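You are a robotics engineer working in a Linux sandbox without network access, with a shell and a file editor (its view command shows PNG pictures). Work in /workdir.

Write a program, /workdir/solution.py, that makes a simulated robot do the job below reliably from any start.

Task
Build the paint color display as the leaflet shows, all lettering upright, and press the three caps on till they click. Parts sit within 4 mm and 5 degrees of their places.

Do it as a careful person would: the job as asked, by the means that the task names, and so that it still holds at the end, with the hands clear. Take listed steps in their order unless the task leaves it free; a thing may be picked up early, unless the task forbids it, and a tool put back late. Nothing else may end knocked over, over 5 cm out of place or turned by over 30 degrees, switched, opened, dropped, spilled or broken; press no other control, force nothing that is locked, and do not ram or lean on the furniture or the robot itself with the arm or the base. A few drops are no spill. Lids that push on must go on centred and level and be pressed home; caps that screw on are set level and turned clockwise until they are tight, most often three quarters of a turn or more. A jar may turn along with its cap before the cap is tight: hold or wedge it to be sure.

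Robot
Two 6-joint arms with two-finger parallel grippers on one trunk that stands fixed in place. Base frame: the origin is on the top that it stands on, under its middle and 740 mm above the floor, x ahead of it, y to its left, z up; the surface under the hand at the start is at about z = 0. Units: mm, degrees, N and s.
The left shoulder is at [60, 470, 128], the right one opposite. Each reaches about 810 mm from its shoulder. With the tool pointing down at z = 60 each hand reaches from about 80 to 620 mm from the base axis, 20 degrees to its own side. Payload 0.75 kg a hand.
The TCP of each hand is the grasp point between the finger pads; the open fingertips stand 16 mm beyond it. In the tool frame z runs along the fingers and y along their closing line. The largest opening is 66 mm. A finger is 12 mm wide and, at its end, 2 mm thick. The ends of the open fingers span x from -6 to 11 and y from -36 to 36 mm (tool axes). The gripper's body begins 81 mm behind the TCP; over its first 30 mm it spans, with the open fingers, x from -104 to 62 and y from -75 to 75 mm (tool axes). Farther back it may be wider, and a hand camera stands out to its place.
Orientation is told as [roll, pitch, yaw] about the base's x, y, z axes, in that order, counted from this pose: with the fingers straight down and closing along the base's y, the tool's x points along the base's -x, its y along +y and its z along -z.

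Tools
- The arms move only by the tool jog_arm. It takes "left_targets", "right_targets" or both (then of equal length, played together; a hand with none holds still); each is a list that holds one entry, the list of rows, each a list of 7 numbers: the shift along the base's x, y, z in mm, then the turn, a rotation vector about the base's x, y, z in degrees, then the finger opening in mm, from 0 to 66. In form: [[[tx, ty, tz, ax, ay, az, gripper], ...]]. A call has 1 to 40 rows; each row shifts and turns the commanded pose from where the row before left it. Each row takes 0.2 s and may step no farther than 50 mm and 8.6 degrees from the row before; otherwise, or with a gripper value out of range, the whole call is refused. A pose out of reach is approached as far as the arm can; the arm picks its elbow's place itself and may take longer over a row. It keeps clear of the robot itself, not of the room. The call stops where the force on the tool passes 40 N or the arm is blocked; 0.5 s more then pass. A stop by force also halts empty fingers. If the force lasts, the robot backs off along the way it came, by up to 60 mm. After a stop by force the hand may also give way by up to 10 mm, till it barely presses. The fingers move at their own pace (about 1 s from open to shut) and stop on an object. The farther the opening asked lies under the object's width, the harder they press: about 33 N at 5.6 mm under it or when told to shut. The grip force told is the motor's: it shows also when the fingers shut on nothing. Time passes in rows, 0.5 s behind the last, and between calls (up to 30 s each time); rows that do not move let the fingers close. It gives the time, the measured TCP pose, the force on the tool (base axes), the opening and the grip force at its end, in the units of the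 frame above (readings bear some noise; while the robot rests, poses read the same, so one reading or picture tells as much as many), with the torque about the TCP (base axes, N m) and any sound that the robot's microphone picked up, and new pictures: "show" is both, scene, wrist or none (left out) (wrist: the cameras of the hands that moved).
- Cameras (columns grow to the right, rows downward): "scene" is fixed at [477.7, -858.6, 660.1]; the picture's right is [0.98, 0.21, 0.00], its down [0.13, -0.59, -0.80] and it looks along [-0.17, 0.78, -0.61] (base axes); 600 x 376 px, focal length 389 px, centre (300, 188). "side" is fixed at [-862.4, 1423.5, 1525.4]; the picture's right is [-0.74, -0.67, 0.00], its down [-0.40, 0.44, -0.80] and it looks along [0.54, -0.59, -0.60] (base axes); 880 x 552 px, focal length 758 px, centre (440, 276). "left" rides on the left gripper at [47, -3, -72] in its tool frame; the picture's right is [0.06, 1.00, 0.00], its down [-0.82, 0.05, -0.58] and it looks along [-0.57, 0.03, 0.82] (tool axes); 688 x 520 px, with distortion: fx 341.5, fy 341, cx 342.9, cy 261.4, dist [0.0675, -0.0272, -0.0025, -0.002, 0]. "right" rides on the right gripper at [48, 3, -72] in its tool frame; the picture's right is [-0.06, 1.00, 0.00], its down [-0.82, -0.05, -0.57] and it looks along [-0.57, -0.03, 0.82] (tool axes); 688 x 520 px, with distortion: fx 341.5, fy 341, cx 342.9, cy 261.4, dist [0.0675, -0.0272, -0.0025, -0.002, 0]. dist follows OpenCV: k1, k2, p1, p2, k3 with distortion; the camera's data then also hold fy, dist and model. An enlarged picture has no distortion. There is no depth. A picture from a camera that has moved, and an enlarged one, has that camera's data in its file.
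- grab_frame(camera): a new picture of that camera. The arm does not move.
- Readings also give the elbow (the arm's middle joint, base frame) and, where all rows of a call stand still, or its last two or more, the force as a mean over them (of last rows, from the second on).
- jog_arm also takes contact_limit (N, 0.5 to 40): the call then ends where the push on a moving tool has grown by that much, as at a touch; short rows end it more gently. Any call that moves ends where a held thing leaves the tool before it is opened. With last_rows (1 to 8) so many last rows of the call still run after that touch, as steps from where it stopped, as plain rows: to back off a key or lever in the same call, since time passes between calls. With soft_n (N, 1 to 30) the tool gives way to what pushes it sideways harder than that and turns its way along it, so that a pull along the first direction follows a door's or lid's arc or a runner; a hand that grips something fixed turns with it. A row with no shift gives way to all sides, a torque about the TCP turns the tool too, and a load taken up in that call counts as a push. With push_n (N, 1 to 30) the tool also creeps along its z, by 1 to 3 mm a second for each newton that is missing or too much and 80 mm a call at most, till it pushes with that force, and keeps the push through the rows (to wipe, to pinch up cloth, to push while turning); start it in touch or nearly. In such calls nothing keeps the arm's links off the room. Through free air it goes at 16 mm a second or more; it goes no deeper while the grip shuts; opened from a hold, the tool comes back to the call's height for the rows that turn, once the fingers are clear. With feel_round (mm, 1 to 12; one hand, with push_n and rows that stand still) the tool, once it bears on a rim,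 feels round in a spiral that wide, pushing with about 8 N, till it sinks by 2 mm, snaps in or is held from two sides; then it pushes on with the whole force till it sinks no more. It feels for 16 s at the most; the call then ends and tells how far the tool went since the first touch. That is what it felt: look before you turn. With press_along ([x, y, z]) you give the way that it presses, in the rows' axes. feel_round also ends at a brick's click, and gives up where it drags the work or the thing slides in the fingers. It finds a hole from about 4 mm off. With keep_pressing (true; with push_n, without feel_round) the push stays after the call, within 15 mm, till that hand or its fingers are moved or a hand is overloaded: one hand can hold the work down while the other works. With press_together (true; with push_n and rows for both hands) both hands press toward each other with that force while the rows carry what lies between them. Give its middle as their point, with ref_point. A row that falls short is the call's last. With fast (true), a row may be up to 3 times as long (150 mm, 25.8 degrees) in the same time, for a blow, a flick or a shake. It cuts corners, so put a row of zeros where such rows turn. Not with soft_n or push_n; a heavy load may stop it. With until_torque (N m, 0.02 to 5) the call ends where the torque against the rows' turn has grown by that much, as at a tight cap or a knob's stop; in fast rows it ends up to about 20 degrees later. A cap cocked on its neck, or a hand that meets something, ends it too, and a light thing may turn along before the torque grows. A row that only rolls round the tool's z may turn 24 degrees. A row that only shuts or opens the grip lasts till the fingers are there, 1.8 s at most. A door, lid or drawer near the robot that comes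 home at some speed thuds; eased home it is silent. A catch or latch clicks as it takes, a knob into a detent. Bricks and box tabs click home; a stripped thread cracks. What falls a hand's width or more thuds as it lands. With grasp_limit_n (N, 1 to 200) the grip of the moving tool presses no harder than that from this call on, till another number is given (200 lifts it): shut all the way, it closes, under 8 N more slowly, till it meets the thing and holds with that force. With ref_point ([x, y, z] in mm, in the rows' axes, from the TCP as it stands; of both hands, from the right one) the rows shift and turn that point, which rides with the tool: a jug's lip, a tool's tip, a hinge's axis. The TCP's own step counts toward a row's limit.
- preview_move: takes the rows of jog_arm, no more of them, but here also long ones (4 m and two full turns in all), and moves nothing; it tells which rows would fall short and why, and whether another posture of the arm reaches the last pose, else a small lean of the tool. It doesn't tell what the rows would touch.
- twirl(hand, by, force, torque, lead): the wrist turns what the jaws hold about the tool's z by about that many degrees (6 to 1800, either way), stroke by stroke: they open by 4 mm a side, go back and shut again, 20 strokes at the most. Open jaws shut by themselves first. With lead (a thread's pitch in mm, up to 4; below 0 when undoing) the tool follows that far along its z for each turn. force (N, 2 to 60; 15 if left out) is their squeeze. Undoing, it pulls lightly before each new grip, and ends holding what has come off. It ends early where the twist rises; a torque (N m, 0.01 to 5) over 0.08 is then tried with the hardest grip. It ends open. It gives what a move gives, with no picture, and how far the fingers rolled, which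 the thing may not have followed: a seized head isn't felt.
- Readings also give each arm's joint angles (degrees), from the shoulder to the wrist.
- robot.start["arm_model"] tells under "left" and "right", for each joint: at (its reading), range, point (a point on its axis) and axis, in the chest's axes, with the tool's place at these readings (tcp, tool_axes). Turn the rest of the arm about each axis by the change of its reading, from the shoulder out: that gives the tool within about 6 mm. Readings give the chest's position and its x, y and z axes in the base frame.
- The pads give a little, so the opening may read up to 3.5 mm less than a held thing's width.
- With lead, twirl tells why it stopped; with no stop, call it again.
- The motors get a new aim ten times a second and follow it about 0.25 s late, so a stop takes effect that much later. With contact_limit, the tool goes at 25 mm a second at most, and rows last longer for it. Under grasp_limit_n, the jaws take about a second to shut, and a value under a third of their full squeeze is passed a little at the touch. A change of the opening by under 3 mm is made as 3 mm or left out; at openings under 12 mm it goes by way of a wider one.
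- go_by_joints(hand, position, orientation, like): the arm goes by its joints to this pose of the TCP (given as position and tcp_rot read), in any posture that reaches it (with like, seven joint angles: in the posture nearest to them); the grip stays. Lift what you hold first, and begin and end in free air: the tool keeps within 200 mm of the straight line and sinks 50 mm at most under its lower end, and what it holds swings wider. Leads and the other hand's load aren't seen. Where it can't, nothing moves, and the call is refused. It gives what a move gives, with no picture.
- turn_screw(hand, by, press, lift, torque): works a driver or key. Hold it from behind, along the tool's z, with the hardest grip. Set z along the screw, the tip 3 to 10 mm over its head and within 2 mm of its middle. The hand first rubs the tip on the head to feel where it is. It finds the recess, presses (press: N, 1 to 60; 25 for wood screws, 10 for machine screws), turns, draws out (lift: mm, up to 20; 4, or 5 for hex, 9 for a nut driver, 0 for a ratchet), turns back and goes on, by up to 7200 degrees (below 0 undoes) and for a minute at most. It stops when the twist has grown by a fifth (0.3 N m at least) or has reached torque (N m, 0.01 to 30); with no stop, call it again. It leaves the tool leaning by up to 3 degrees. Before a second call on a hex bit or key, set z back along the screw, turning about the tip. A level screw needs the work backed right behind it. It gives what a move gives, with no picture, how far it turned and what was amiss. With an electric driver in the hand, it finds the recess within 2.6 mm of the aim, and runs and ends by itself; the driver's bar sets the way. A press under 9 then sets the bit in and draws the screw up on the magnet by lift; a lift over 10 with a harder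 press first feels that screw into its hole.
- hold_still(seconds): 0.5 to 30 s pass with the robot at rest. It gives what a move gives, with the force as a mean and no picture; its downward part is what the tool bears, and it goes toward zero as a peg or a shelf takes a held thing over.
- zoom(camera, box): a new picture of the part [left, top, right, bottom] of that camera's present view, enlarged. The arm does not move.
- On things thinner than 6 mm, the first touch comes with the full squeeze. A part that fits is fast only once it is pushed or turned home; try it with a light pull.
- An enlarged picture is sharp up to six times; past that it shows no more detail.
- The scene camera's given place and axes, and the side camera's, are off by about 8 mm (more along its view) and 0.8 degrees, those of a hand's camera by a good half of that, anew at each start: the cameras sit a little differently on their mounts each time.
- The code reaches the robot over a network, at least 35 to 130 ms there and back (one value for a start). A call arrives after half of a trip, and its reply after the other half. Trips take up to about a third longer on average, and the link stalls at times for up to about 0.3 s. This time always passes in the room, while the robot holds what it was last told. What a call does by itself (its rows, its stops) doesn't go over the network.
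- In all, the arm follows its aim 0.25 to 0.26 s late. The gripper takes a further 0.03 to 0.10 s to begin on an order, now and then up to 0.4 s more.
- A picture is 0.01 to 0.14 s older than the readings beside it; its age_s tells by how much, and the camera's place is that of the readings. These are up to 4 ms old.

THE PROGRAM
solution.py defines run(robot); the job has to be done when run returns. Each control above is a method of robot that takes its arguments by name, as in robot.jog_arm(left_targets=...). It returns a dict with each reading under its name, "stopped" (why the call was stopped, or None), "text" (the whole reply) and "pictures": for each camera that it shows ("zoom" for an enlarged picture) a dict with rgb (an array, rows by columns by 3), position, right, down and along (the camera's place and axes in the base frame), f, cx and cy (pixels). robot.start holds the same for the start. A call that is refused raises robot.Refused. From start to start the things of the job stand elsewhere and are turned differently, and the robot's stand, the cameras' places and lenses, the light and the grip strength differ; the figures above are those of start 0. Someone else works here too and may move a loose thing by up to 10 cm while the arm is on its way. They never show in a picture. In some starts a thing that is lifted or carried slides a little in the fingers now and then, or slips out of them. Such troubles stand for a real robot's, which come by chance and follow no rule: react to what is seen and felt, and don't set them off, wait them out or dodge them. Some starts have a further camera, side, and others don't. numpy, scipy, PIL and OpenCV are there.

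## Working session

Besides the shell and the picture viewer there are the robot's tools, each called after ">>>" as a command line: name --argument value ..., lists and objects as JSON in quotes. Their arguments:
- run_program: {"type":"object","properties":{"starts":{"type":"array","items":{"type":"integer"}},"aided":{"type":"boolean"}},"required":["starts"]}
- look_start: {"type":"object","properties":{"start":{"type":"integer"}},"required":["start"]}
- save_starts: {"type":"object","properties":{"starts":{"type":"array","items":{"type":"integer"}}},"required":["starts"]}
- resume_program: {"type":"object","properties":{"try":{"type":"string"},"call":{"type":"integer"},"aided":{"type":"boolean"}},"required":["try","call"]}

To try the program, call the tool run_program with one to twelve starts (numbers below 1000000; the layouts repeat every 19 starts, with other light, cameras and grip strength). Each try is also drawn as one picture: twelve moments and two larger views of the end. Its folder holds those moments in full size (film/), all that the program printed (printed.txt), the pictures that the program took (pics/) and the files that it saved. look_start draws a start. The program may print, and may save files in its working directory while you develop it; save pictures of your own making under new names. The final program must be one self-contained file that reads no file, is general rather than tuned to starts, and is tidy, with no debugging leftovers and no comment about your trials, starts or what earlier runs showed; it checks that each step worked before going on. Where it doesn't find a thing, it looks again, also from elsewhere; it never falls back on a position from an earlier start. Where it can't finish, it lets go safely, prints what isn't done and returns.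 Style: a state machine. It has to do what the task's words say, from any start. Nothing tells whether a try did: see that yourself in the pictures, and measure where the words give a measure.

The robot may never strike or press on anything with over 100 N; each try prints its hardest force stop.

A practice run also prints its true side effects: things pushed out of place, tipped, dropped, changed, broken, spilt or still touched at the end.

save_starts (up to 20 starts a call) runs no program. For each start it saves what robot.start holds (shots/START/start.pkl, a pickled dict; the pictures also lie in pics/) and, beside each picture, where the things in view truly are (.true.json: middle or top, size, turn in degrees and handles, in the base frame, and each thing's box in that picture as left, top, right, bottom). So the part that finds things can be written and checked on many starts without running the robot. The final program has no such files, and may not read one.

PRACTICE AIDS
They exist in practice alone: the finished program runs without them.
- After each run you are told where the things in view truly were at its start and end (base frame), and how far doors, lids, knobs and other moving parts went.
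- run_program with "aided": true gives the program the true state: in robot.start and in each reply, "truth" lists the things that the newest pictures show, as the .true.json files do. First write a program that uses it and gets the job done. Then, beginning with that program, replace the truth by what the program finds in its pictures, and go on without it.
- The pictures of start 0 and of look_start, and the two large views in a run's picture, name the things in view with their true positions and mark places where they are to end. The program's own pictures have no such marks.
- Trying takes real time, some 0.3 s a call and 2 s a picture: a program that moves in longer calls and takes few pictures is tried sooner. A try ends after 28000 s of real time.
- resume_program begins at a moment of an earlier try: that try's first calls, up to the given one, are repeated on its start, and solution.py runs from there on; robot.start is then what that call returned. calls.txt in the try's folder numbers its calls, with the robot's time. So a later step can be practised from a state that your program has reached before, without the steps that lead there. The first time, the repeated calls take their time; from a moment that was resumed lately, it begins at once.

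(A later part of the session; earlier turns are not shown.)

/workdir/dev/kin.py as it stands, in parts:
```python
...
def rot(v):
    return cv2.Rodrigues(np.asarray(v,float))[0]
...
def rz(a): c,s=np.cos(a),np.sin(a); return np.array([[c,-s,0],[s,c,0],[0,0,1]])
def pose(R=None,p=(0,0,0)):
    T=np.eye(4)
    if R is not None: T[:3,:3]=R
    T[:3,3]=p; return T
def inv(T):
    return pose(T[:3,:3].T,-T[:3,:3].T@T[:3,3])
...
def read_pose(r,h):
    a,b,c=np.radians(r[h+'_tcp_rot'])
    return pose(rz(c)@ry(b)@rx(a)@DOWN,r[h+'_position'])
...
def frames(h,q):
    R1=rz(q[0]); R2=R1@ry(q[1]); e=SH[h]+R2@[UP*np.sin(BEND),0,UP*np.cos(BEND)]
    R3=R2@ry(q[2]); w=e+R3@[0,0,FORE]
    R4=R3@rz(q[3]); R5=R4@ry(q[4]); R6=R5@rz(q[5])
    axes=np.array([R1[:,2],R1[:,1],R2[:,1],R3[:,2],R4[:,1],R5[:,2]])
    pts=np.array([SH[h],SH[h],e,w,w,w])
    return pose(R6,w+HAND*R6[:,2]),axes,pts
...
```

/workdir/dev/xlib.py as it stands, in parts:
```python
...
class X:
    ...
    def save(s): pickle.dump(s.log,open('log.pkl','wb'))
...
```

>>> run_program --starts '[0,19,38]' --aided true

```text
start 0: the program ran to its end; ended at 141 s after 204 calls; force stops 0; side effects: none; picture: runs/005_start0/film.png
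truly, at the start (base frame, mm): display plinth middle [399.0, -45.0, 17.0], turned -80.0 degrees; title sign middle [535.0, -391.0, 16.0], turned 105.0 degrees; top rail middle [233.0, -18.0, 6.0], turned 78.0 degrees; grooved post middle [471.0, -296.0, 93.0], turned -97.0 degrees; grooved post middle [464.0, -361.0, 93.0], turned -97.0 degrees; grooved post middle [456.0, -427.0, 93.0], turned -97.0 degrees; red sample slat middle [84.0, 204.0, 16.0], turned -2.0 degrees; orange sample slat middle [182.0, 173.0, 16.0], turned -126.0 degrees; yellow sample slat middle [414.0, 137.0, 16.0], turned -165.0 degrees; white sample slat middle [254.0, 347.0, 16.0], turned 79.0 degrees; black sample slat middle [459.0, 426.0, 16.0], turned -176.0 degrees; blue sample slat middle [376.0, 216.0, 22.0], turned -90.0 degrees; green sample slat middle [163.0, 343.0, 16.0], turned 54.0 degrees; pink sample slat middle [534.0, 303.0, 16.0], turned -18.0 degrees; china post cap middle [111.0, 0.0, 12.0], turned 74.0 degrees; china post cap middle [316.0, -253.0, 12.0], turned -147.0 degrees
truly, at the end (base frame, mm): display plinth middle [399.0, -45.0, 17.0], turned -80.0 degrees; title sign middle [535.0, -391.0, 16.0], turned 105.0 degrees; top rail middle [233.0, -18.0, 6.0], turned 78.0 degrees; grooved post middle [471.0, -296.0, 93.0], turned -97.0 degrees; grooved post middle [464.0, -361.0, 93.0], turned -97.0 degrees; grooved post middle [456.0, -427.0, 93.0], turned -97.0 degrees; red sample slat middle [84.0, 204.0, 16.0], turned -2.0 degrees; orange sample slat middle [182.0, 173.0, 16.0], turned -126.0 degrees; yellow sample slat middle [414.0, 137.0, 16.0], turned -165.0 degrees; white sample slat middle [254.0, 347.0, 16.0], turned 79.0 degrees; black sample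 slat middle [459.0, 426.0, 16.0], turned -176.0 degrees; blue sample slat middle [376.0, 216.0, 22.0], turned -90.0 degrees; green sample slat middle [163.0, 343.0, 16.0], turned 54.0 degrees; pink sample slat middle [534.0, 303.0, 16.0], turned -18.0 degrees; china post cap middle [111.0, 0.0, 12.0], turned 74.0 degrees; china post cap middle [316.0, -253.0, 12.0], turned -147.0 degrees
........................................................................................................................................................................................................................................................................................................................................................................................................................................................................................................................................................................................................................................................................................................................................................................................................................................................................................................................................................................................................................................................................................................................................................................................................................................................................................................................................................................................................................................................................................................................................................................................................................................................................................................................................................................................................................................................................................................................................................................................................................................................................................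...........................................................................................................................................................................................................................................................................................................................................................................................................................................................................................................

start 19: the program ran to its end; ended at 138 s after 204 calls; force stops 0; side effects: none; picture: runs/005_start19/film.png
truly, at the start (base frame, mm): display plinth middle [399.0, -45.0, 17.0], turned -80.0 degrees; title sign middle [535.0, -391.0, 16.0], turned 105.0 degrees; top rail middle [233.0, -18.0, 6.0], turned 78.0 degrees; grooved post middle [471.0, -296.0, 93.0], turned -97.0 degrees; grooved post middle [464.0, -361.0, 93.0], turned -97.0 degrees; grooved post middle [456.0, -427.0, 93.0], turned -97.0 degrees; red sample slat middle [84.0, 204.0, 16.0], turned -2.0 degrees; orange sample slat middle [182.0, 173.0, 16.0], turned -126.0 degrees; yellow sample slat middle [414.0, 137.0, 16.0], turned -165.0 degrees; white sample slat middle [254.0, 347.0, 16.0], turned 79.0 degrees; black sample slat middle [459.0, 426.0, 16.0], turned -176.0 degrees; blue sample slat middle [376.0, 216.0, 22.0], turned -90.0 degrees; green sample slat middle [163.0, 343.0, 16.0], turned 54.0 degrees; pink sample slat middle [534.0, 303.0, 16.0], turned -18.0 degrees; china post cap middle [111.0, 0.0, 12.0], turned 74.0 degrees; china post cap middle [316.0, -253.0, 12.0], turned -147.0 degrees
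truly, at the end (base frame, mm): display plinth middle [399.0, -45.0, 17.0], turned -80.0 degrees; title sign middle [535.0, -391.0, 16.0], turned 105.0 degrees; top rail middle [233.0, -18.0, 6.0], turned 78.0 degrees; grooved post middle [471.0, -296.0, 93.0], turned -97.0 degrees; grooved post middle [464.0, -361.0, 93.0], turned -97.0 degrees; grooved post middle [456.0, -427.0, 93.0], turned -97.0 degrees; red sample slat middle [84.0, 204.0, 16.0], turned -2.0 degrees; orange sample slat middle [182.0, 173.0, 16.0], turned -126.0 degrees; yellow sample slat middle [414.0, 137.0, 16.0], turned -165.0 degrees; white sample slat middle [254.0, 347.0, 16.0], turned 79.0 degrees; black sample slat middle [459.0, 426.0, 16.0], turned -176.0 degrees; blue sample slat middle [376.0, 216.0, 22.0], turned -90.0 degrees; green sample slat middle [163.0, 343.0, 16.0], turned 54.0 degrees; pink sample slat middle [534.0, 303.0, 16.0], turned -18.0 degrees; china post cap middle [111.0, 0.0, 12.0], turned 74.0 degrees; china post cap middle [316.0, -253.0, 12.0], turned -147.0 degrees
.......................................................................................................................................................................................................................................................................................................................................................................................................................................................................................................................................................................................................................................................................................................................................................................................................................................................................................................................................................................................................................................................................................................................................................................................................................................................................................................................................................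............................................................................................................................................................................................................................................................................................................................................................................................................................................................................................................................................................................................................................................................................................................................................................................................................................................................................................................................................................................................................................................................................................................................................................................................................................................

start 38: the program ran to its end; ended at 147 s after 204 calls; force stops 0; side effects: none; picture: runs/005_start38/film.png
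truly, at the start (base frame, mm): display plinth middle [399.0, -45.0, 17.0], turned -80.0 degrees; title sign middle [535.0, -391.0, 16.0], turned 105.0 degrees; top rail middle [233.0, -18.0, 6.0], turned 78.0 degrees; grooved post middle [471.0, -296.0, 93.0], turned -97.0 degrees; grooved post middle [464.0, -361.0, 93.0], turned -97.0 degrees; grooved post middle [456.0, -427.0, 93.0], turned -97.0 degrees; red sample slat middle [84.0, 204.0, 16.0], turned -2.0 degrees; orange sample slat middle [182.0, 173.0, 16.0], turned -126.0 degrees; yellow sample slat middle [414.0, 137.0, 16.0], turned -165.0 degrees; white sample slat middle [254.0, 347.0, 16.0], turned 79.0 degrees; black sample slat middle [459.0, 426.0, 16.0], turned -176.0 degrees; blue sample slat middle [376.0, 216.0, 22.0], turned -90.0 degrees; green sample slat middle [163.0, 343.0, 16.0], turned 54.0 degrees; pink sample slat middle [534.0, 303.0, 16.0], turned -18.0 degrees; china post cap middle [111.0, 0.0, 12.0], turned 74.0 degrees; china post cap middle [316.0, -253.0, 12.0], turned -147.0 degrees
truly, at the end (base frame, mm): display plinth middle [399.0, -45.0, 17.0], turned -80.0 degrees; title sign middle [535.0, -391.0, 16.0], turned 105.0 degrees; top rail middle [233.0, -18.0, 6.0], turned 78.0 degrees; grooved post middle [471.0, -296.0, 93.0], turned -97.0 degrees; grooved post middle [464.0, -361.0, 93.0], turned -97.0 degrees; grooved post middle [456.0, -427.0, 93.0], turned -97.0 degrees; red sample slat middle [84.0, 204.0, 16.0], turned -2.0 degrees; orange sample slat middle [182.0, 173.0, 16.0], turned -126.0 degrees; yellow sample slat middle [414.0, 137.0, 16.0], turned -165.0 degrees; white sample slat middle [254.0, 347.0, 16.0], turned 79.0 degrees; black sample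 slat middle [459.0, 426.0, 16.0], turned -176.0 degrees; blue sample slat middle [376.0, 216.0, 22.0], turned -90.0 degrees; green sample slat middle [163.0, 343.0, 16.0], turned 54.0 degrees; pink sample slat middle [534.0, 303.0, 16.0], turned -18.0 degrees; china post cap middle [111.0, 0.0, 12.0], turned 74.0 degrees; china post cap middle [316.0, -253.0, 12.0], turned -147.0 degrees
........................................................................................................................................................................................................................................................................................................................................................................................................................................................................................................................................................................................................................................................................................................................................................................................................................................................................................................................................................................................................................................................................................................................................................................................................................................................................................................................................................................................................................................................................................................................................................................................................................................................................................................................................................................................................................................................................................................................................................................................................................................................................................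...........................................................................................................................................................................................................................................................................................................................................................................................................................................................................................................
```

```bash
cd /workdir/runs; ls -lt --time-style=full-iso */log.pkl */solution.py | head
```

```text
-rw-r--r-- 1 agent agent 77742367 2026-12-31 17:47:56.229891007 +0000 005_start38/log.pkl
-rw-r--r-- 1 agent agent 77742361 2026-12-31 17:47:54.261890924 +0000 005_start0/log.pkl
-rw-r--r-- 1 agent agent 77742288 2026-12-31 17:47:50.697890773 +0000 005_start19/log.pkl
-rw-r--r-- 1 agent agent     1858 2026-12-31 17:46:05.336395109 +0000 005_start19/solution.py
-rw-r--r-- 1 agent agent     1858 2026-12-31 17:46:05.184096621 +0000 005_start38/solution.py
-rw-r--r-- 1 agent agent     1858 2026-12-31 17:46:04.902991299 +0000 005_start0/solution.py
-rw-r--r-- 1 agent agent 10928773 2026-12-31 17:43:53.925880787 +0000 004_start0/log.pkl
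-rw-r--r-- 1 agent agent     1321 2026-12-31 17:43:27.330504515 +0000 004_start0/solution.py
-rw-r--r-- 1 agent agent      973 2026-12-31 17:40:53.678418194 +0000 003_start0/solution.py
```

```bash
cd /workdir; df -h . | tail -1; cat > dev/fit0.py <<'E'
import sys; sys.path.insert(0,'/workdir/dev')
from kin import *
import pickle
from scipy.ndimage import map_coordinates
from PIL import Image
np.set_printoptions(precision=2,suppress=True,linewidth=200)
class View:
    def __init__(s,p):
        rgb=p['rgb']; s.f,s.cx,s.cy=p['f'],p['cx'],p['cy']
        if 'dist' in p:
            K=np.array([[p['f'],0,p['cx']],[0,p['fy'],p['cy']],[0,0,1]]); K2=K.copy(); K2[1,1]=p['f']
            rgb=cv2.undistort(rgb,K,np.asarray(p['dist'],float),None,K2)
        s.rgb=rgb; s.img=cv2.GaussianBlur(np.log(rgb.astype(np.float32)+25),(0,0),.7)
        R=np.array([p['right'],p['down'],p['along']]).T; U,_,V=np.linalg.svd(R)
        s.C=pose(U@V,p['position']); s.h,s.w=rgb.shape[:2]
        s.block=np.zeros((s.h,s.w),bool)
    def px(s,P): return P[...,:2]/P[...,2:]*s.f+[s.cx,s.cy]
    def ray(s,uv):
        uv=np.asarray(uv,float); return np.concatenate([(uv-[s.cx,s.cy])/s.f,np.ones(uv.shape[:-1]+(1,))],-1)
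def ap(T,P): return np.asarray(P)@T[:3,:3].T+T[:3,3]
def tw(x): return pose(rot(x[3:6]),x[:3])
def rect(x0,x1,y0,y1,z): 
    c=[(x0,y0,z),(x1,y0,z),(x1,y1,z),(x0,y1,z)]; return [(c[i],c[(i+1)%4]) for i in range(4)]
def box_edges(lo,hi):
    out=[]
    for a in range(3):
        b,c=(a+1)%3,(a+2)%3
        for sb in(0,1):
            for sc in(0,1):
                p=np.zeros(3);p[b]=(lo,hi)[sb][b];p[c]=(lo,hi)[sc][c];q=p.copy();p[a]=lo[a];q[a]=hi[a]
                out.append((p,q,np.eye(3)[b]*(2*sb-1),np.eye(3)[c]*(2*sc-1)))
    return out
def sample(edges,ns):
    P=[];D=[];N1=[];N2=[];I=[]
    for i,((p,q,n1,n2),n) in enumerate(zip(edges,ns)):
        p=np.array(p,float);q=np.array(q,float);t=(np.arange(n)+1)/(n+1)
        P.append(p+t[:,None]*(q-p));D.append(np.tile((q-p)/np.linalg.norm(q-p),(n,1)));N1.append(np.tile(n1,(n,1)));N2.append(np.tile(n2,(n,1)));I+=[i]*n
    return np.vstack(P),np.vstack(D),np.vstack(N1),np.vstack(N2),np.array(I)
def search(v,uv,t,R,half=2,K=3):
    n=np.stack([-t[:,1],t[:,0]],1); s=np.arange(-R-2,R+3); a=np.arange(-half,half+1)*1.2
    G=uv[:,None,None]+s[None,:,None,None]*n[:,None,None]+a[None,None,:,None]*t[:,None,None]
    G=G.reshape(len(uv),-1,2).astype(np.float32)
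    pr=cv2.remap(v.img,G[...,0],G[...,1],cv2.INTER_LINEAR,borderMode=cv2.BORDER_REPLICATE).reshape(len(uv),len(s),len(a),3).mean(2)
    g=np.linalg.norm(pr[:,2:]-pr[:,:-2],axis=2)
    c=g[:,1:-1]; pk=(c>=g[:,:-2])&(c>g[:,2:]); sc=np.where(pk,c,0)
    sub=.5*(g[:,:-2]-g[:,2:])/np.minimum(g[:,:-2]-2*c+g[:,2:],-1e-6)
    k=np.argsort(-sc,1)[:,:K]; r=np.arange(len(uv))[:,None]
    return n,k-R+sub[r,k],sc[r,k]
def fit(v,model,x,prior,ranges=(30,15,8,4,3),thr=.05,draw=None):
    """model(x)->P,D (camera frame),vis,I ; prior(x)->residuals"""
    for R in ranges:
        P,D,vis,I=model(x); uv=v.px(P); t=v.px(P+D*.1)-uv; t/=np.linalg.norm(t,axis=1)[:,None]+1e-12
        ok=vis&(P[:,2]>20)&(uv[:,0]>4)&(uv[:,0]<v.w-5)&(uv[:,1]>4)&(uv[:,1]<v.h-5)
        ok[ok]=~v.block[uv[ok,1].astype(int),uv[ok,0].astype(int)]
        if ok.sum()<10: return x,0,None
        n,off,st=search(v,uv[ok],t[ok],R); base=(uv[ok]*n).sum(1)[:,None]+off
        for it in range(6):
            sig=max(.6,R/2*.75**it)
            f=lambda x:(v.px(model(x)[0][ok])*n).sum(1)
            f0=f(x); d=f0[:,None]-base
            w=np.where(st>thr,np.minimum(st,.3)/.3,0)/(1+(d/sig)**2)**2
            k=w.argmax(1); r=np.arange(len(k)); w=w[r,k]; d=d[r,k]
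            eps=1e-4; E=np.eye(len(x))*eps
            J=np.stack([(f(x+e)-f0)/eps for e in E],1); p0=prior(x); Jp=np.stack([(prior(x+e)-p0)/eps for e in E],1)
            H=(J.T*w)@J/sig**2/4+Jp.T@Jp
            x=x-np.linalg.solve(H,(J.T*w)@d/sig**2/4+Jp.T@p0)
    good=(np.abs(d)<1.2)&(st[r,k]>thr)
    return x,good.mean(),dict(uv=uv[ok],n=n,d=d,good=good,I=I[ok],H=H,st=st[r,k])
def overlay(v,info,scale=1):
    im=cv2.resize(np.clip(v.rgb*1.4,0,255).astype(np.uint8),None,fx=scale,fy=scale)
    if info:
      for u,g in zip(info['uv'],info['good']): cv2.circle(im,tuple(np.round((u+.5)*scale-.5).astype(int)),1,(0,255,0) if g else (255,0,0),-1)
    return im
def montage(ims,out,cols=2,rot180=True,maxw=1500):
    h=max(i.shape[0] for i in ims);w=max(i.shape[1] for i in ims);rows=(len(ims)+cols-1)//cols
    W=np.zeros((h*rows,w*cols,3),np.uint8)
    for k,i in enumerate(ims):
        if rot180:i=i[::-1,::-1]
        W[k//cols*h:k//cols*h+i.shape[0],k%cols*w:k%cols*w+i.shape[1]]=i
    if W.shape[1]>maxw: W=cv2.resize(W,None,fx=maxw/W.shape[1],fy=maxw/W.shape[1],interpolation=cv2.INTER_AREA)
    Image.fromarray(W).save(out)
def finger_block(v):
    if v.f<360:
        for poly in ([[0,235],[225,180],[240,240],[110,520],[0,520]],[[688,240],[448,180],[440,230],[590,520],[688,520]]):
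            m=np.zeros((v.h,v.w),np.uint8); cv2.fillPoly(m,[np.array(poly)],1); v.block|=cv2.dilate(m,np.ones((15,15)))>0
E
cat > /tmp/t1.py <<'E'
import sys; sys.path.insert(0,'/workdir/dev')
from fit0 import *
log=pickle.load(open('/workdir/runs/005_start0/log.pkl','rb'))
pics=[e for e in log if e[0]=='pic']
W=pose(rz(np.radians(-80)),[399,-45,0])
S=sample(box_edges([-135,-50,0],[135,50,34]),[30]*4+[14]*4+[5]*4)
ims=[];rects=[]
for e in pics[:12]:
    v=View(e[4]); finger_block(v); T=read_pose(e[6],e[1]); 
    def M(x): return inv(T@tw(x)@inv(T)@v.C)@W
    def model(x):
        m=M(x); P=ap(m,S[0]); R=m[:3,:3].T
        return P,S[1]@R,((S[2]@R*P).sum(1)<0)|((S[3]@R*P).sum(1)<0),S[4]
    x,q,info=fit(v,model,np.zeros(6),lambda x:x/[8,8,8,.08,.08,.08],ranges=(40,25,15,8,4,3))
    print(x[:3],np.degrees(x[3:]),q); ims.append(overlay(v,info))
    g=np.stack(np.meshgrid(np.arange(-140,140,.2),np.arange(55,-55,-.2)),-1); uv=v.px(ap(M(x),np.dstack([g,np.full(g.shape[:2],34)]))).astype(np.float32)
    rects.append((q,cv2.remap(v.rgb,uv[...,0],uv[...,1],cv2.INTER_CUBIC)))
montage(ims,'/tmp/a.png',4)
rects.sort(key=lambda a:-a[0]); montage([np.clip(r[1]*1.8,0,255).astype(np.uint8) for r in rects[:1]],'/tmp/b.png',1,False)
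E
python3 /tmp/t1.py
```

```text
/dev/vda        252G  1.9G   80G   3% /
[ 0.1  -1.2  -8.52] [-2.45  0.45 -2.03] 0.7131147540983607
[-1.66  1.6  -6.95] [-1.95 -1.37 -2.73] 0.96875
[ 2.31  3.97 -4.26] [-2.56 -0.41 -2.37] 0.7719298245614035
[ -1.17  -0.38 -10.56] [-0.91  1.31 -1.66] 0.7019230769230769
[ 1.83  4.43 -4.35] [-2.56 -0.28 -2.06] 0.7614678899082569
[ 0.2  -1.97 -0.86] [ 2.78  0.52 -2.04] 0.5
[ -6.11  -1.16 -12.96] [ 2.91  2.85 -0.2 ] 0.6727272727272727
[ 1.41 -0.08  5.38] [-1.19  1.01 -2.87] 0.75
[-1.06 -1.19 -8.31] [-0.61  2.4  -1.67] 0.5441176470588235
[-3.32  1.13 -5.98] [ 1.16  1.46 -1.94] 0.609375
[ 3.52  2.49 -6.4 ] [-0.67  1.69 -1.6 ] 0.9150943396226415
[ -3.86   2.33 -11.67] [ 0.29  4.7  -3.28] 0.8631578947368421
```

View /tmp/a.png

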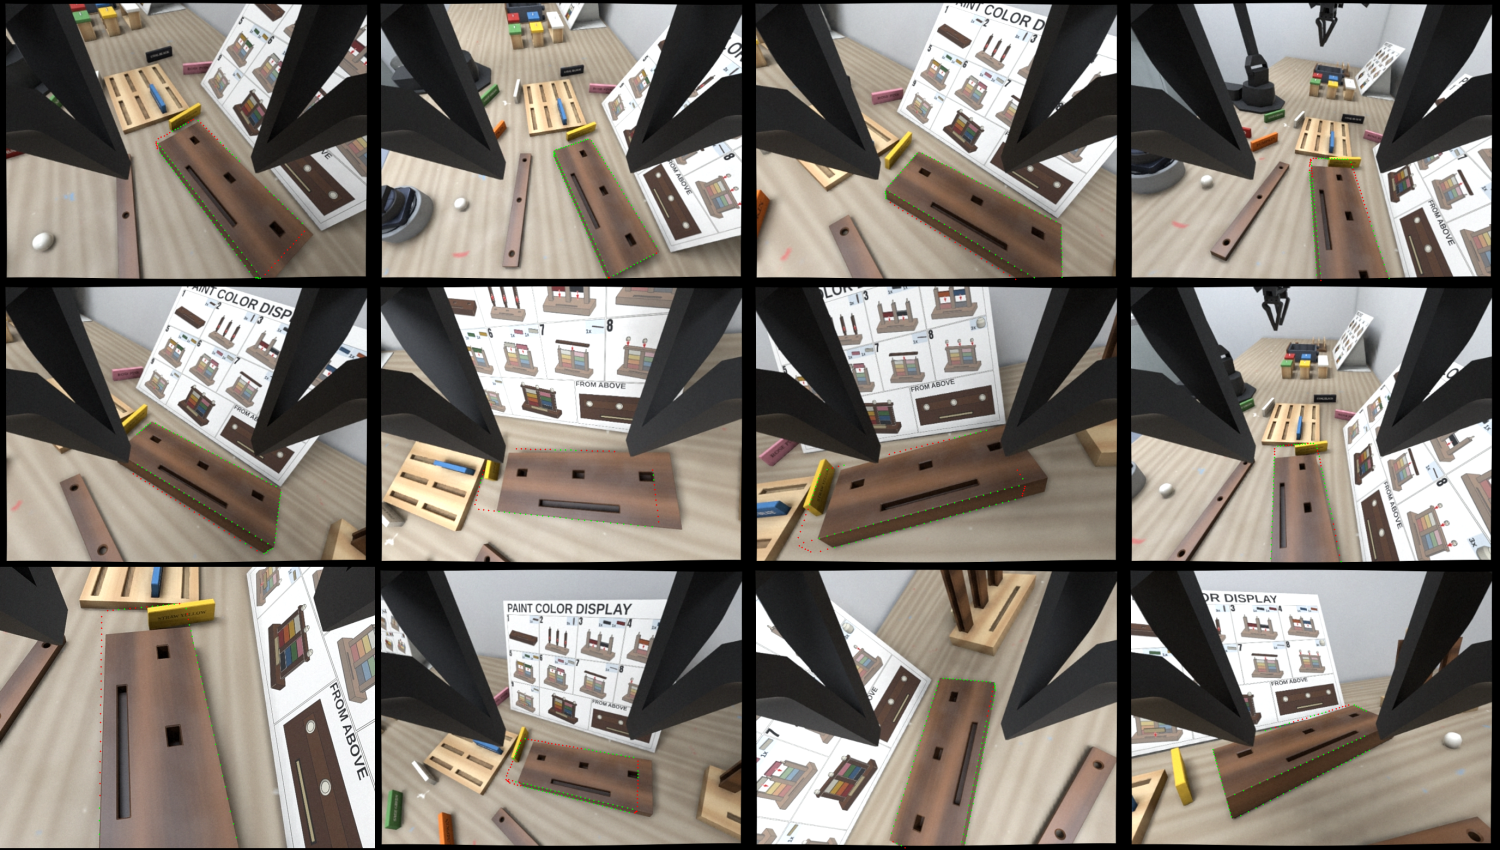

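View /tmp/b.png

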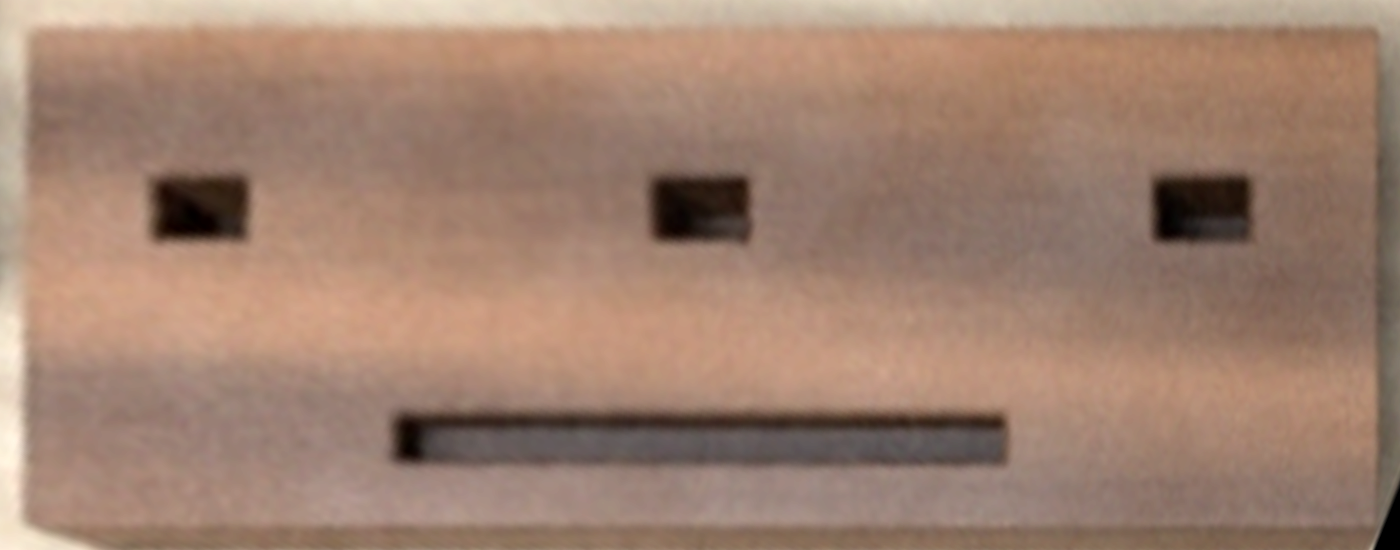

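```bash
cd /workdir; cat >> dev/fit0.py <<'E'
def edge_maps(v,spread=5):
    if hasattr(v,'maps'): return v.maps
    gx=cv2.Sobel(v.img,cv2.CV_32F,1,0,ksize=3)/4; gy=cv2.Sobel(v.img,cv2.CV_32F,0,1,ksize=3)/4
    xx=(gx*gx).sum(2);yy=(gy*gy).sum(2);xy=(gx*gy).sum(2)
    mag=np.sqrt(xx+yy); ang=.5*np.arctan2(2*xy,xx-yy)
    s=np.clip((mag-.04)/.15,0,1); M=[]
    for k in range(12):
        m=(s*np.cos(ang-k*np.pi/12)**16).astype(np.float32)
        m=cv2.GaussianBlur(cv2.dilate(m,np.ones((spread,spread))),(0,0),1.2); m[v.block]=.15
        M.append(np.pad(m,1,constant_values=.15))
    v.maps=np.array(M); return v.maps
def coarse(v,model,x,L,top=4,maxn=30000):
    """L: sqrt covariance (columns)"""
    P,D,vis,I=model(x); uv=v.px(P); ok=vis&(P[:,2]>20)&(uv[:,0]>-40)&(uv[:,0]<v.w+40)&(uv[:,1]>-40)&(uv[:,1]<v.h+40)
    idx=np.flatnonzero(ok); idx=idx[::max(1,len(idx)//120)]
    t=v.px(P+D*.1)[idx]-uv[idx]; o=np.round((np.arctan2(t[:,1],t[:,0])+np.pi/2)/(np.pi/12)).astype(int)%12
    J=np.stack([(v.px(model(x+L[:,i]*1e-3)[0][idx])-uv[idx]).ravel()*1e3 for i in range(L.shape[1])],1)
    U,s,Vt=np.linalg.svd(J,full_matrices=False); s=s/np.sqrt(len(idx))
    step=4.
    while np.prod(2*np.floor(2.5*s/step)+1)>maxn: step*=1.1
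    n=np.floor(2.5*s/step).astype(int)
    Z=np.stack(np.meshgrid(*[np.arange(-a,a+1)*step/b for a,b in zip(n,s)],indexing='ij'),-1).reshape(-1,len(s))
    Z=Z[(Z**2).sum(1)<9]@Vt
    G=(Z@J.T).reshape(len(Z),-1,2)+uv[idx]
    M=edge_maps(v); sc=M[o[None],np.clip(G[...,1]+1.5,0,v.h+1).astype(int),np.clip(G[...,0]+1.5,0,v.w+1).astype(int)].mean(1)-.005*(Z**2).sum(1)
    out=[]
    for _ in range(top):
        k=sc.argmax(); out.append(x+L@Z[k]); sc[np.sqrt(((G-G[k])**2).sum(2).mean(1))<2.5*step]=-1
    return out
def gfit(v,model,x0,L,top=3):
    Li=np.linalg.inv(L); best=None
    for x in coarse(v,model,x0,L,top):
        r=fit(v,model,x,lambda x:Li@(x-x0),ranges=(10,5,3))
        if r[2] is not None and (best is None or r[2]['good'].sum()>best[2]['good'].sum()): best=r
    return best
Z=np.array([0,0,1.])
def plinth_edges():
    E=box_edges([-135,-50,0],[135,50,34]); ns=[30]*4+[14]*4+[5]*4
    for x in(-100,0,100):
        E+=[(p,q,Z,Z) for p,q in rect(x-9.7,x+9.7,14-6.5,14+6.5,33.5)]; ns+=[4,3,4,3]
    E+=[(p,q,Z,Z) for p,q in rect(-61,61,-37,-27,33.5)]; ns+=[15,2,15,2]
    return sample(E,ns)
E
cat > /tmp/t2.py <<'E'
import sys,time; sys.path.insert(0,'/workdir/dev')
from fit0 import *
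out={}
for st in (0,19,38):
  log=pickle.load(open(f'/workdir/runs/005_start{st}/log.pkl','rb'))
  W=pose(rz(np.radians(-80)),[399,-45,0]); S=plinth_edges()
  ims=[];res=[]
  for e in log:
    if e[0]=='cmd': cmd=e[2]
    if e[0]!='pic' or e[2] is not None: continue
    v=View(e[4]); finger_block(v); v.block|=cv2.dilate((v.rgb.max(2)==0).astype(np.uint8),np.ones((9,9)))>0
    T=read_pose(e[6],e[1]); Tp=pose(None,T[:3,3])
    def M(x): return inv(Tp@tw(x)@inv(Tp)@v.C)@W
    def model(x):
        m=M(x); P=ap(m,S[0]); R=m[:3,:3].T
        return P,S[1]@R,((S[2]@R*P).sum(1)<0)|((S[3]@R*P).sum(1)<0),S[4]
    x,q,info=gfit(v,model,np.zeros(6),np.diag([7,7,8,.05,.05,.04]))
    ims.append(overlay(v,info)); res.append(dict(h=e[1],T=T,C=v.C,cmd=cmd,M=M(x),x=x,q=q,H=info['H'],n=info['good'].sum()))
  out[st]=res; print(st,np.array([r['q'] for r in res]))
  for h in('right','left'):
    X=np.array([r['x'] for r in res if r['h']==h and r['q']>.7])*[1,1,1,57.3,57.3,57.3]; print(h,len(X),X.mean(0),X.std(0))
pickle.dump(out,open('/workdir/dev/cal1.pkl','wb'))
E
time python3 /tmp/t2.py
```

```text
0 [0.94 0.99 0.87 0.96 0.85 0.98 0.82 0.94 0.97 0.96 0.86 0.96 0.84 0.77 0.84 0.93 0.83 0.84 0.96 0.85 0.79 0.95 0.97 0.95 0.79 0.85 0.94 0.95 0.83 0.82 0.76 0.85 0.86 0.81 0.9  0.77 0.95 0.93 0.82
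 1.   0.91 0.8  0.83 0.86 0.97 0.82 0.92 0.99 0.99 1.   0.92 1.   0.94 0.91 0.88 0.88 0.98 0.76 0.86 0.87 0.74 0.86 0.91 0.8 ]
right 32 [-2.09  2.57  5.37  1.57  0.92  2.34] [2.54 1.34 2.64 0.56 0.58 0.34]
left 32 [ 5.98  0.01 -1.29  4.35 -2.85 -3.23] [3.23 1.67 7.39 0.59 0.96 1.08]
19 [0.88 0.99 0.78 0.85 0.83 0.91 0.71 0.89 0.94 0.93 0.69 0.72 0.75 0.7  0.81 0.82 0.88 0.79 0.86 0.76 0.77 0.91 0.93 0.89 0.69 0.83 0.88 0.87 0.69 0.73 0.6  0.81 0.84 0.82 0.91 0.76 0.93 0.9  0.83
 0.99 0.89 0.79 0.86 0.86 0.96 0.84 0.91 0.99 0.99 1.   0.93 1.   0.95 0.9  0.91 0.87 0.96 0.77 0.87 0.88 0.79 0.86 0.89 0.82]
right 27 [ 9.35  3.4  -4.95  0.85  1.71  1.64] [3.55 4.4  5.26 0.74 1.57 0.36]
left 32 [ 0.94  1.51  2.48  3.95 -2.61 -3.01] [2.8  2.54 6.2  0.74 1.09 1.12]
38 [0.99 1.   0.87 0.96 0.87 0.96 0.86 0.99 0.99 0.98 0.86 0.93 0.84 0.84 0.85 0.96 0.89 0.85 0.98 0.85 0.8  0.95 0.96 0.99 0.8  0.85 0.94 0.97 0.81 0.78 0.83 0.85 0.8  0.8  0.88 0.68 0.84 0.89 0.8
 0.98 0.81 0.75 0.75 0.85 0.91 0.82 0.9  0.97 0.99 0.98 0.9  0.98 0.93 0.87 0.77 0.78 0.93 0.69 0.89 0.85 0.65 0.93 0.85 0.76]
right 32 [0.97 2.16 2.89 1.22 0.6  1.57] [2.06 1.71 3.38 0.77 0.81 0.44]
left 29 [ 1.31  0.03 -1.34  4.16 -2.08 -2.99] [3.83 3.45 7.68 0.69 0.96 1.13]
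real	1m16.744s
user	1m35.239s
sys	0m1.832s
```

```bash
cd /workdir; cat > /tmp/t3.py <<'E'
import sys,time; sys.path.insert(0,'/workdir/dev')
from fit0 import *
out=pickle.load(open('/workdir/dev/cal1.pkl','rb'))
def skew(a): return np.array([[0,-a[2],a[1]],[a[2],0,-a[0]],[-a[1],a[0],0]])
def feats(r,kinds):
    h=r['h'];q=ik(h,r['T']);T,ax,pt=frames(h,q);p=T[:3,3];R=T[:3,:3]
    J=np.vstack([np.cross(ax,p-pt).T,ax.T]); cols=[];sig=[];names=[]
    def add(c,s,n):
        c=c.reshape(6,-1)
        for i in range(c.shape[1]): cols.append(c[:,i]);sig.append(s);names.append(n+str(i))
    g=np.array([0,0,-9.81e-3])
    ms=[(2,.9,(pt[1]+pt[2])/2+0*p),(3,.9,(pt[2]+pt[3])/2),(6,.9,p-R[:,2]*120)]
    tau=np.array([sum(m*np.cross(c-pt[i],g)@ax[i] for k,m,c in ms if i<k) for i in range(6)])
    d=ik(h,r['cmd'])-q
    if 'off' in kinds: add(J*.01745,3,'off')
    if 'cam' in kinds:
        add(np.vstack([R,0*R]),4,'camp'); add(np.vstack([-skew(p-r['C'][:3,3])@R,R])*.01745,.5,'camr')
    if 'tool' in kinds: add(np.vstack([0*R,R])*.01745,3,'toolr')
    if 'base' in kinds:
        add(np.vstack([np.eye(3),np.zeros((3,3))]),3,'basep'); add(np.vstack([-skew(p-pt[0]),np.eye(3)])*.01745,1,'baser')
    if 'wr' in kinds: add(np.vstack([np.zeros((3,3)),np.eye(3)])*.01745,3,'wr')
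    if 'sag' in kinds: add((J*tau)[:,1:5]*.01745,2,'sag')
    if 'lash' in kinds: add((J*np.tanh(tau/.05))[:,1:5]*.01745,1,'lash')
    if 'dir' in kinds: add(J*np.tanh(d/np.radians([.1,.3,.2,.2,.2,.2]))*.01745,.5,'dir')
    if 'gain' in kinds: add(J*(q-[(-.8 if h=='left' else .8),.5,1,0,1.5,0])*.01745,2,'gain')
    if 'sq' in kinds: add(J*(q-[(-.8 if h=='left' else .8),.5,1,0,1.5,0])**2*.01745,2,'sq')
    return np.array(cols).T,np.array(sig),names
for kinds in (['off','cam'],['off','cam','sag'],['off','cam','gain'],['off','cam','tool','base'],['off','cam','tool','base','wr'],['off','cam','tool','base','sag','lash'],['off','cam','tool','base','sag','lash','dir'],['off','cam','tool','base','sag','lash','dir','gain'],['off','cam','tool','base','sag','lash','dir','gain','sq','wr']):
  print(kinds)
  for st in out:
    for h in('right','left'):
        rs=[r for r in out[st] if r['h']==h and r['q']>.75]
        F=[feats(r,kinds) for r in rs]; sig=F[0][1]
        Ws=[np.linalg.inv(np.linalg.inv(r['H'])*4+np.diag([.5,.5,.5,.002,.002,.002])**2) for r in rs]
        w=np.ones(len(rs))
        for it in range(5):
            H=np.diag(1/sig**2)+sum(a*f[0].T@W@f[0] for a,f,W in zip(w,F,Ws)); b=sum(a*f[0].T@W@r['x'] for a,f,W,r in zip(w,F,Ws,rs))
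            th=np.linalg.solve(H,b); E=np.array([r['x']-f[0]@th for f,r in zip(F,rs)]); chi=np.array([e@W@e for e,W in zip(E,Ws)]); w=1/(1+chi/20)
        print('  ',st,h,len(rs),1.48*np.median(abs(E),0)*[1,1,1,57.3,57.3,57.3],np.median(chi).round(1))
        if len(kinds)==8: print('       ',' '.join(f'{n}={t:.2f}' if n[-1]=='0' else f'{t:.2f}' for n,t in zip(F[0][2],th)))
E
time python3 /tmp/t3.py
```

```text
['off', 'cam']
   0 right 32 [1.16 1.35 1.11 0.26 0.27 0.16] 1.4
   0 left 31 [1.46 1.84 2.04 0.47 0.8  0.22] 3.7
   19 right 23 [3.65 1.57 2.83 0.48 1.27 0.17] 4.1
   19 left 32 [1.92 1.61 2.55 0.37 0.93 0.24] 5.7
   38 right 32 [0.97 1.44 1.14 0.28 0.4  0.13] 1.7
   38 left 28 [2.2  2.21 2.25 0.33 1.33 0.17] 5.8
['off', 'cam', 'sag']
   0 right 32 [1.4  0.97 1.15 0.24 0.29 0.13] 1.1
   0 left 31 [1.43 1.47 1.99 0.33 0.53 0.19] 2.7
   19 right 23 [3.37 1.57 3.23 0.45 1.18 0.17] 3.4
   19 left 32 [1.66 1.06 2.75 0.35 0.74 0.13] 4.1
   38 right 32 [1.53 1.15 1.6  0.19 0.49 0.11] 1.1
   38 left 28 [2.49 1.4  2.36 0.35 1.51 0.09] 4.0
['off', 'cam', 'gain']
   0 right 32 [1.81 0.78 1.02 0.22 0.23 0.12] 1.0
   0 left 31 [1.13 1.33 1.99 0.29 0.52 0.19] 2.6
   19 right 23 [3.89 1.82 2.66 0.47 1.14 0.18] 3.5
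   19 left 32 [1.58 0.72 2.74 0.33 0.83 0.11] 3.5
   38 right 32 [1.56 1.16 1.62 0.19 0.55 0.09] 1.2
   38 left 28 [2.18 1.37 2.39 0.39 1.39 0.16] 3.8
['off', 'cam', 'tool', 'base']
   0 right 32 [1.1  1.05 1.54 0.17 0.37 0.13] 0.8
   0 left 31 [1.4  1.04 1.91 0.23 0.75 0.13] 1.5
   19 right 23 [2.32 2.11 3.59 0.49 0.99 0.16] 3.1
   19 left 32 [1.5  0.77 2.68 0.27 1.01 0.1 ] 2.8
   38 right 32 [1.33 1.16 1.7  0.19 0.49 0.09] 0.9
   38 left 28 [2.17 1.32 3.06 0.41 1.42 0.12] 3.8
['off', 'cam', 'tool', 'base', 'wr']
   0 right 32 [1.18 1.1  1.62 0.18 0.38 0.11] 0.8
   0 left 31 [1.44 0.99 1.8  0.24 0.76 0.12] 1.8
   19 right 23 [2.52 1.85 2.98 0.57 1.09 0.16] 2.9
   19 left 32 [1.58 0.82 2.61 0.26 0.99 0.09] 3.1
   38 right 32 [1.25 1.1  1.71 0.21 0.49 0.11] 0.8
   38 left 28 [2.01 1.4  3.38 0.44 1.38 0.12] 4.8
['off', 'cam', 'tool', 'base', 'sag', 'lash']
   0 right 32 [1.01 1.05 1.58 0.16 0.41 0.14] 0.9
   0 left 31 [1.67 1.01 2.18 0.24 0.72 0.15] 1.7
   19 right 23 [2.31 1.98 3.38 0.4  0.99 0.16] 3.0
   19 left 32 [1.52 0.74 2.71 0.31 0.88 0.1 ] 2.6
   38 right 32 [1.35 1.11 1.64 0.13 0.5  0.11] 1.0
   38 left 28 [2.22 1.23 2.92 0.4  1.31 0.1 ] 4.0
['off', 'cam', 'tool', 'base', 'sag', 'lash', 'dir']
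   0 right 32 [1.04 1.08 1.54 0.16 0.39 0.14] 0.8
   0 left 31 [1.4  1.08 2.32 0.27 0.72 0.15] 1.8
   19 right 23 [2.33 1.87 3.24 0.44 1.   0.17] 3.1
   19 left 32 [1.47 0.82 2.7  0.28 0.89 0.11] 2.4
   38 right 32 [1.33 1.12 1.77 0.14 0.5  0.12] 1.1
   38 left 28 [2.04 1.28 2.87 0.43 1.27 0.15] 4.3
['off', 'cam', 'tool', 'base', 'sag', 'lash', 'dir', 'gain']
   0 right 32 [1.23 0.91 1.48 0.15 0.38 0.12] 0.9
        off0=-0.13 -0.79 0.14 1.38 -0.75 -1.07 camp0=0.96 1.34 -2.47 camr0=-0.03 -0.00 -0.04 toolr0=-0.71 -0.18 -1.07 basep0=0.71 -1.16 1.78 baser0=0.28 0.19 -0.01 sag0=0.10 0.01 0.65 -0.26 lash0=-0.09 0.02 -0.01 0.02 dir0=0.01 0.02 -0.01 0.00 -0.02 0.00 gain0=0.24 -0.25 0.13 0.23 -0.04 -0.01
   0 left 31 [1.57 0.88 2.38 0.25 0.74 0.17] 2.0
        off0=-0.93 3.14 -0.44 4.48 1.32 1.50 camp0=-1.03 1.99 -1.44 camr0=-0.05 -0.04 -0.00 toolr0=-0.03 0.10 1.50 basep0=-0.60 -4.30 3.92 baser0=0.61 0.48 -0.10 sag0=-0.35 -0.03 -1.09 1.04 lash0=0.35 -0.05 -0.00 -0.26 dir0=-0.04 0.01 -0.02 -0.06 0.07 -0.02 gain0=-0.46 1.89 0.13 -0.60 0.31 -0.03
   19 right 23 [2.24 1.81 3.44 0.45 0.97 0.16] 3.3
        off0=-0.26 -1.84 1.22 1.45 -0.55 -0.89 camp0=-8.12 -4.76 5.89 camr0=0.09 -0.07 0.04 toolr0=0.01 0.54 -0.89 basep0=0.68 0.57 -0.04 baser0=-0.22 0.79 -0.03 sag0=0.21 -0.34 0.91 -1.66 lash0=-0.20 0.14 -0.01 0.04 dir0=0.02 0.02 0.10 0.05 0.07 0.01 gain0=-0.10 -1.32 0.06 0.50 -0.25 -0.02
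   19 left 32 [1.81 0.59 2.79 0.27 0.89 0.12] 3.1
        off0=-1.03 1.75 -0.04 4.35 0.59 1.20 camp0=1.80 -1.33 -6.87 camr0=0.03 -0.04 0.05 toolr0=0.24 0.26 1.20 basep0=-0.36 -2.42 3.42 baser0=0.06 0.03 -0.11 sag0=-0.10 -0.14 -0.92 1.09 lash0=0.19 -0.00 0.05 0.20 dir0=0.02 0.02 0.01 0.02 0.05 -0.02 gain0=-0.70 0.24 -0.14 -0.60 -0.11 -0.08
   38 right 32 [1.22 1.03 1.96 0.13 0.53 0.11] 0.9
        off0=-0.13 -0.96 0.64 1.40 -0.76 -0.79 camp0=-0.88 0.49 0.59 camr0=0.01 -0.01 -0.01 toolr0=-0.08 -0.57 -0.79 basep0=1.82 -1.99 1.73 baser0=0.17 0.18 -0.01 sag0=0.12 -0.13 0.56 -0.51 lash0=-0.11 0.07 0.00 0.03 dir0=0.01 0.02 0.04 -0.01 0.04 0.01 gain0=0.21 -0.39 0.13 0.19 -0.16 -0.01
   38 left 28 [1.96 1.2  2.88 0.4  1.24 0.19] 3.8
        off0=-0.86 3.46 -0.83 4.49 1.28 1.32 camp0=1.96 -4.59 -2.23 camr0=0.12 0.02 0.09 toolr0=0.11 0.35 1.32 basep0=-0.88 -2.04 5.79 baser0=0.60 0.80 -0.10 sag0=-0.36 0.00 -0.63 1.19 lash0=0.38 -0.09 0.07 -0.30 dir0=0.02 0.07 0.05 -0.02 0.04 0.06 gain0=-0.45 2.04 0.16 0.13 0.38 -0.06
['off', 'cam', 'tool', 'base', 'sag', 'lash', 'dir', 'gain', 'sq', 'wr']
   0 right 32 [1.08 0.91 1.4  0.15 0.37 0.12] 0.6
   0 left 31 [1.6  0.82 2.47 0.26 0.8  0.16] 2.3
   19 right 23 [2.21 1.56 3.33 0.44 0.98 0.14] 2.9
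   19 left 32 [1.69 0.68 2.88 0.24 0.89 0.11] 2.6
   38 right 32 [1.22 0.89 1.78 0.15 0.47 0.11] 0.8
   38 left 28 [2.28 0.93 2.92 0.47 1.14 0.15] 3.8
real	0m1.299s
user	0m1.376s
sys	0m0.087s
```

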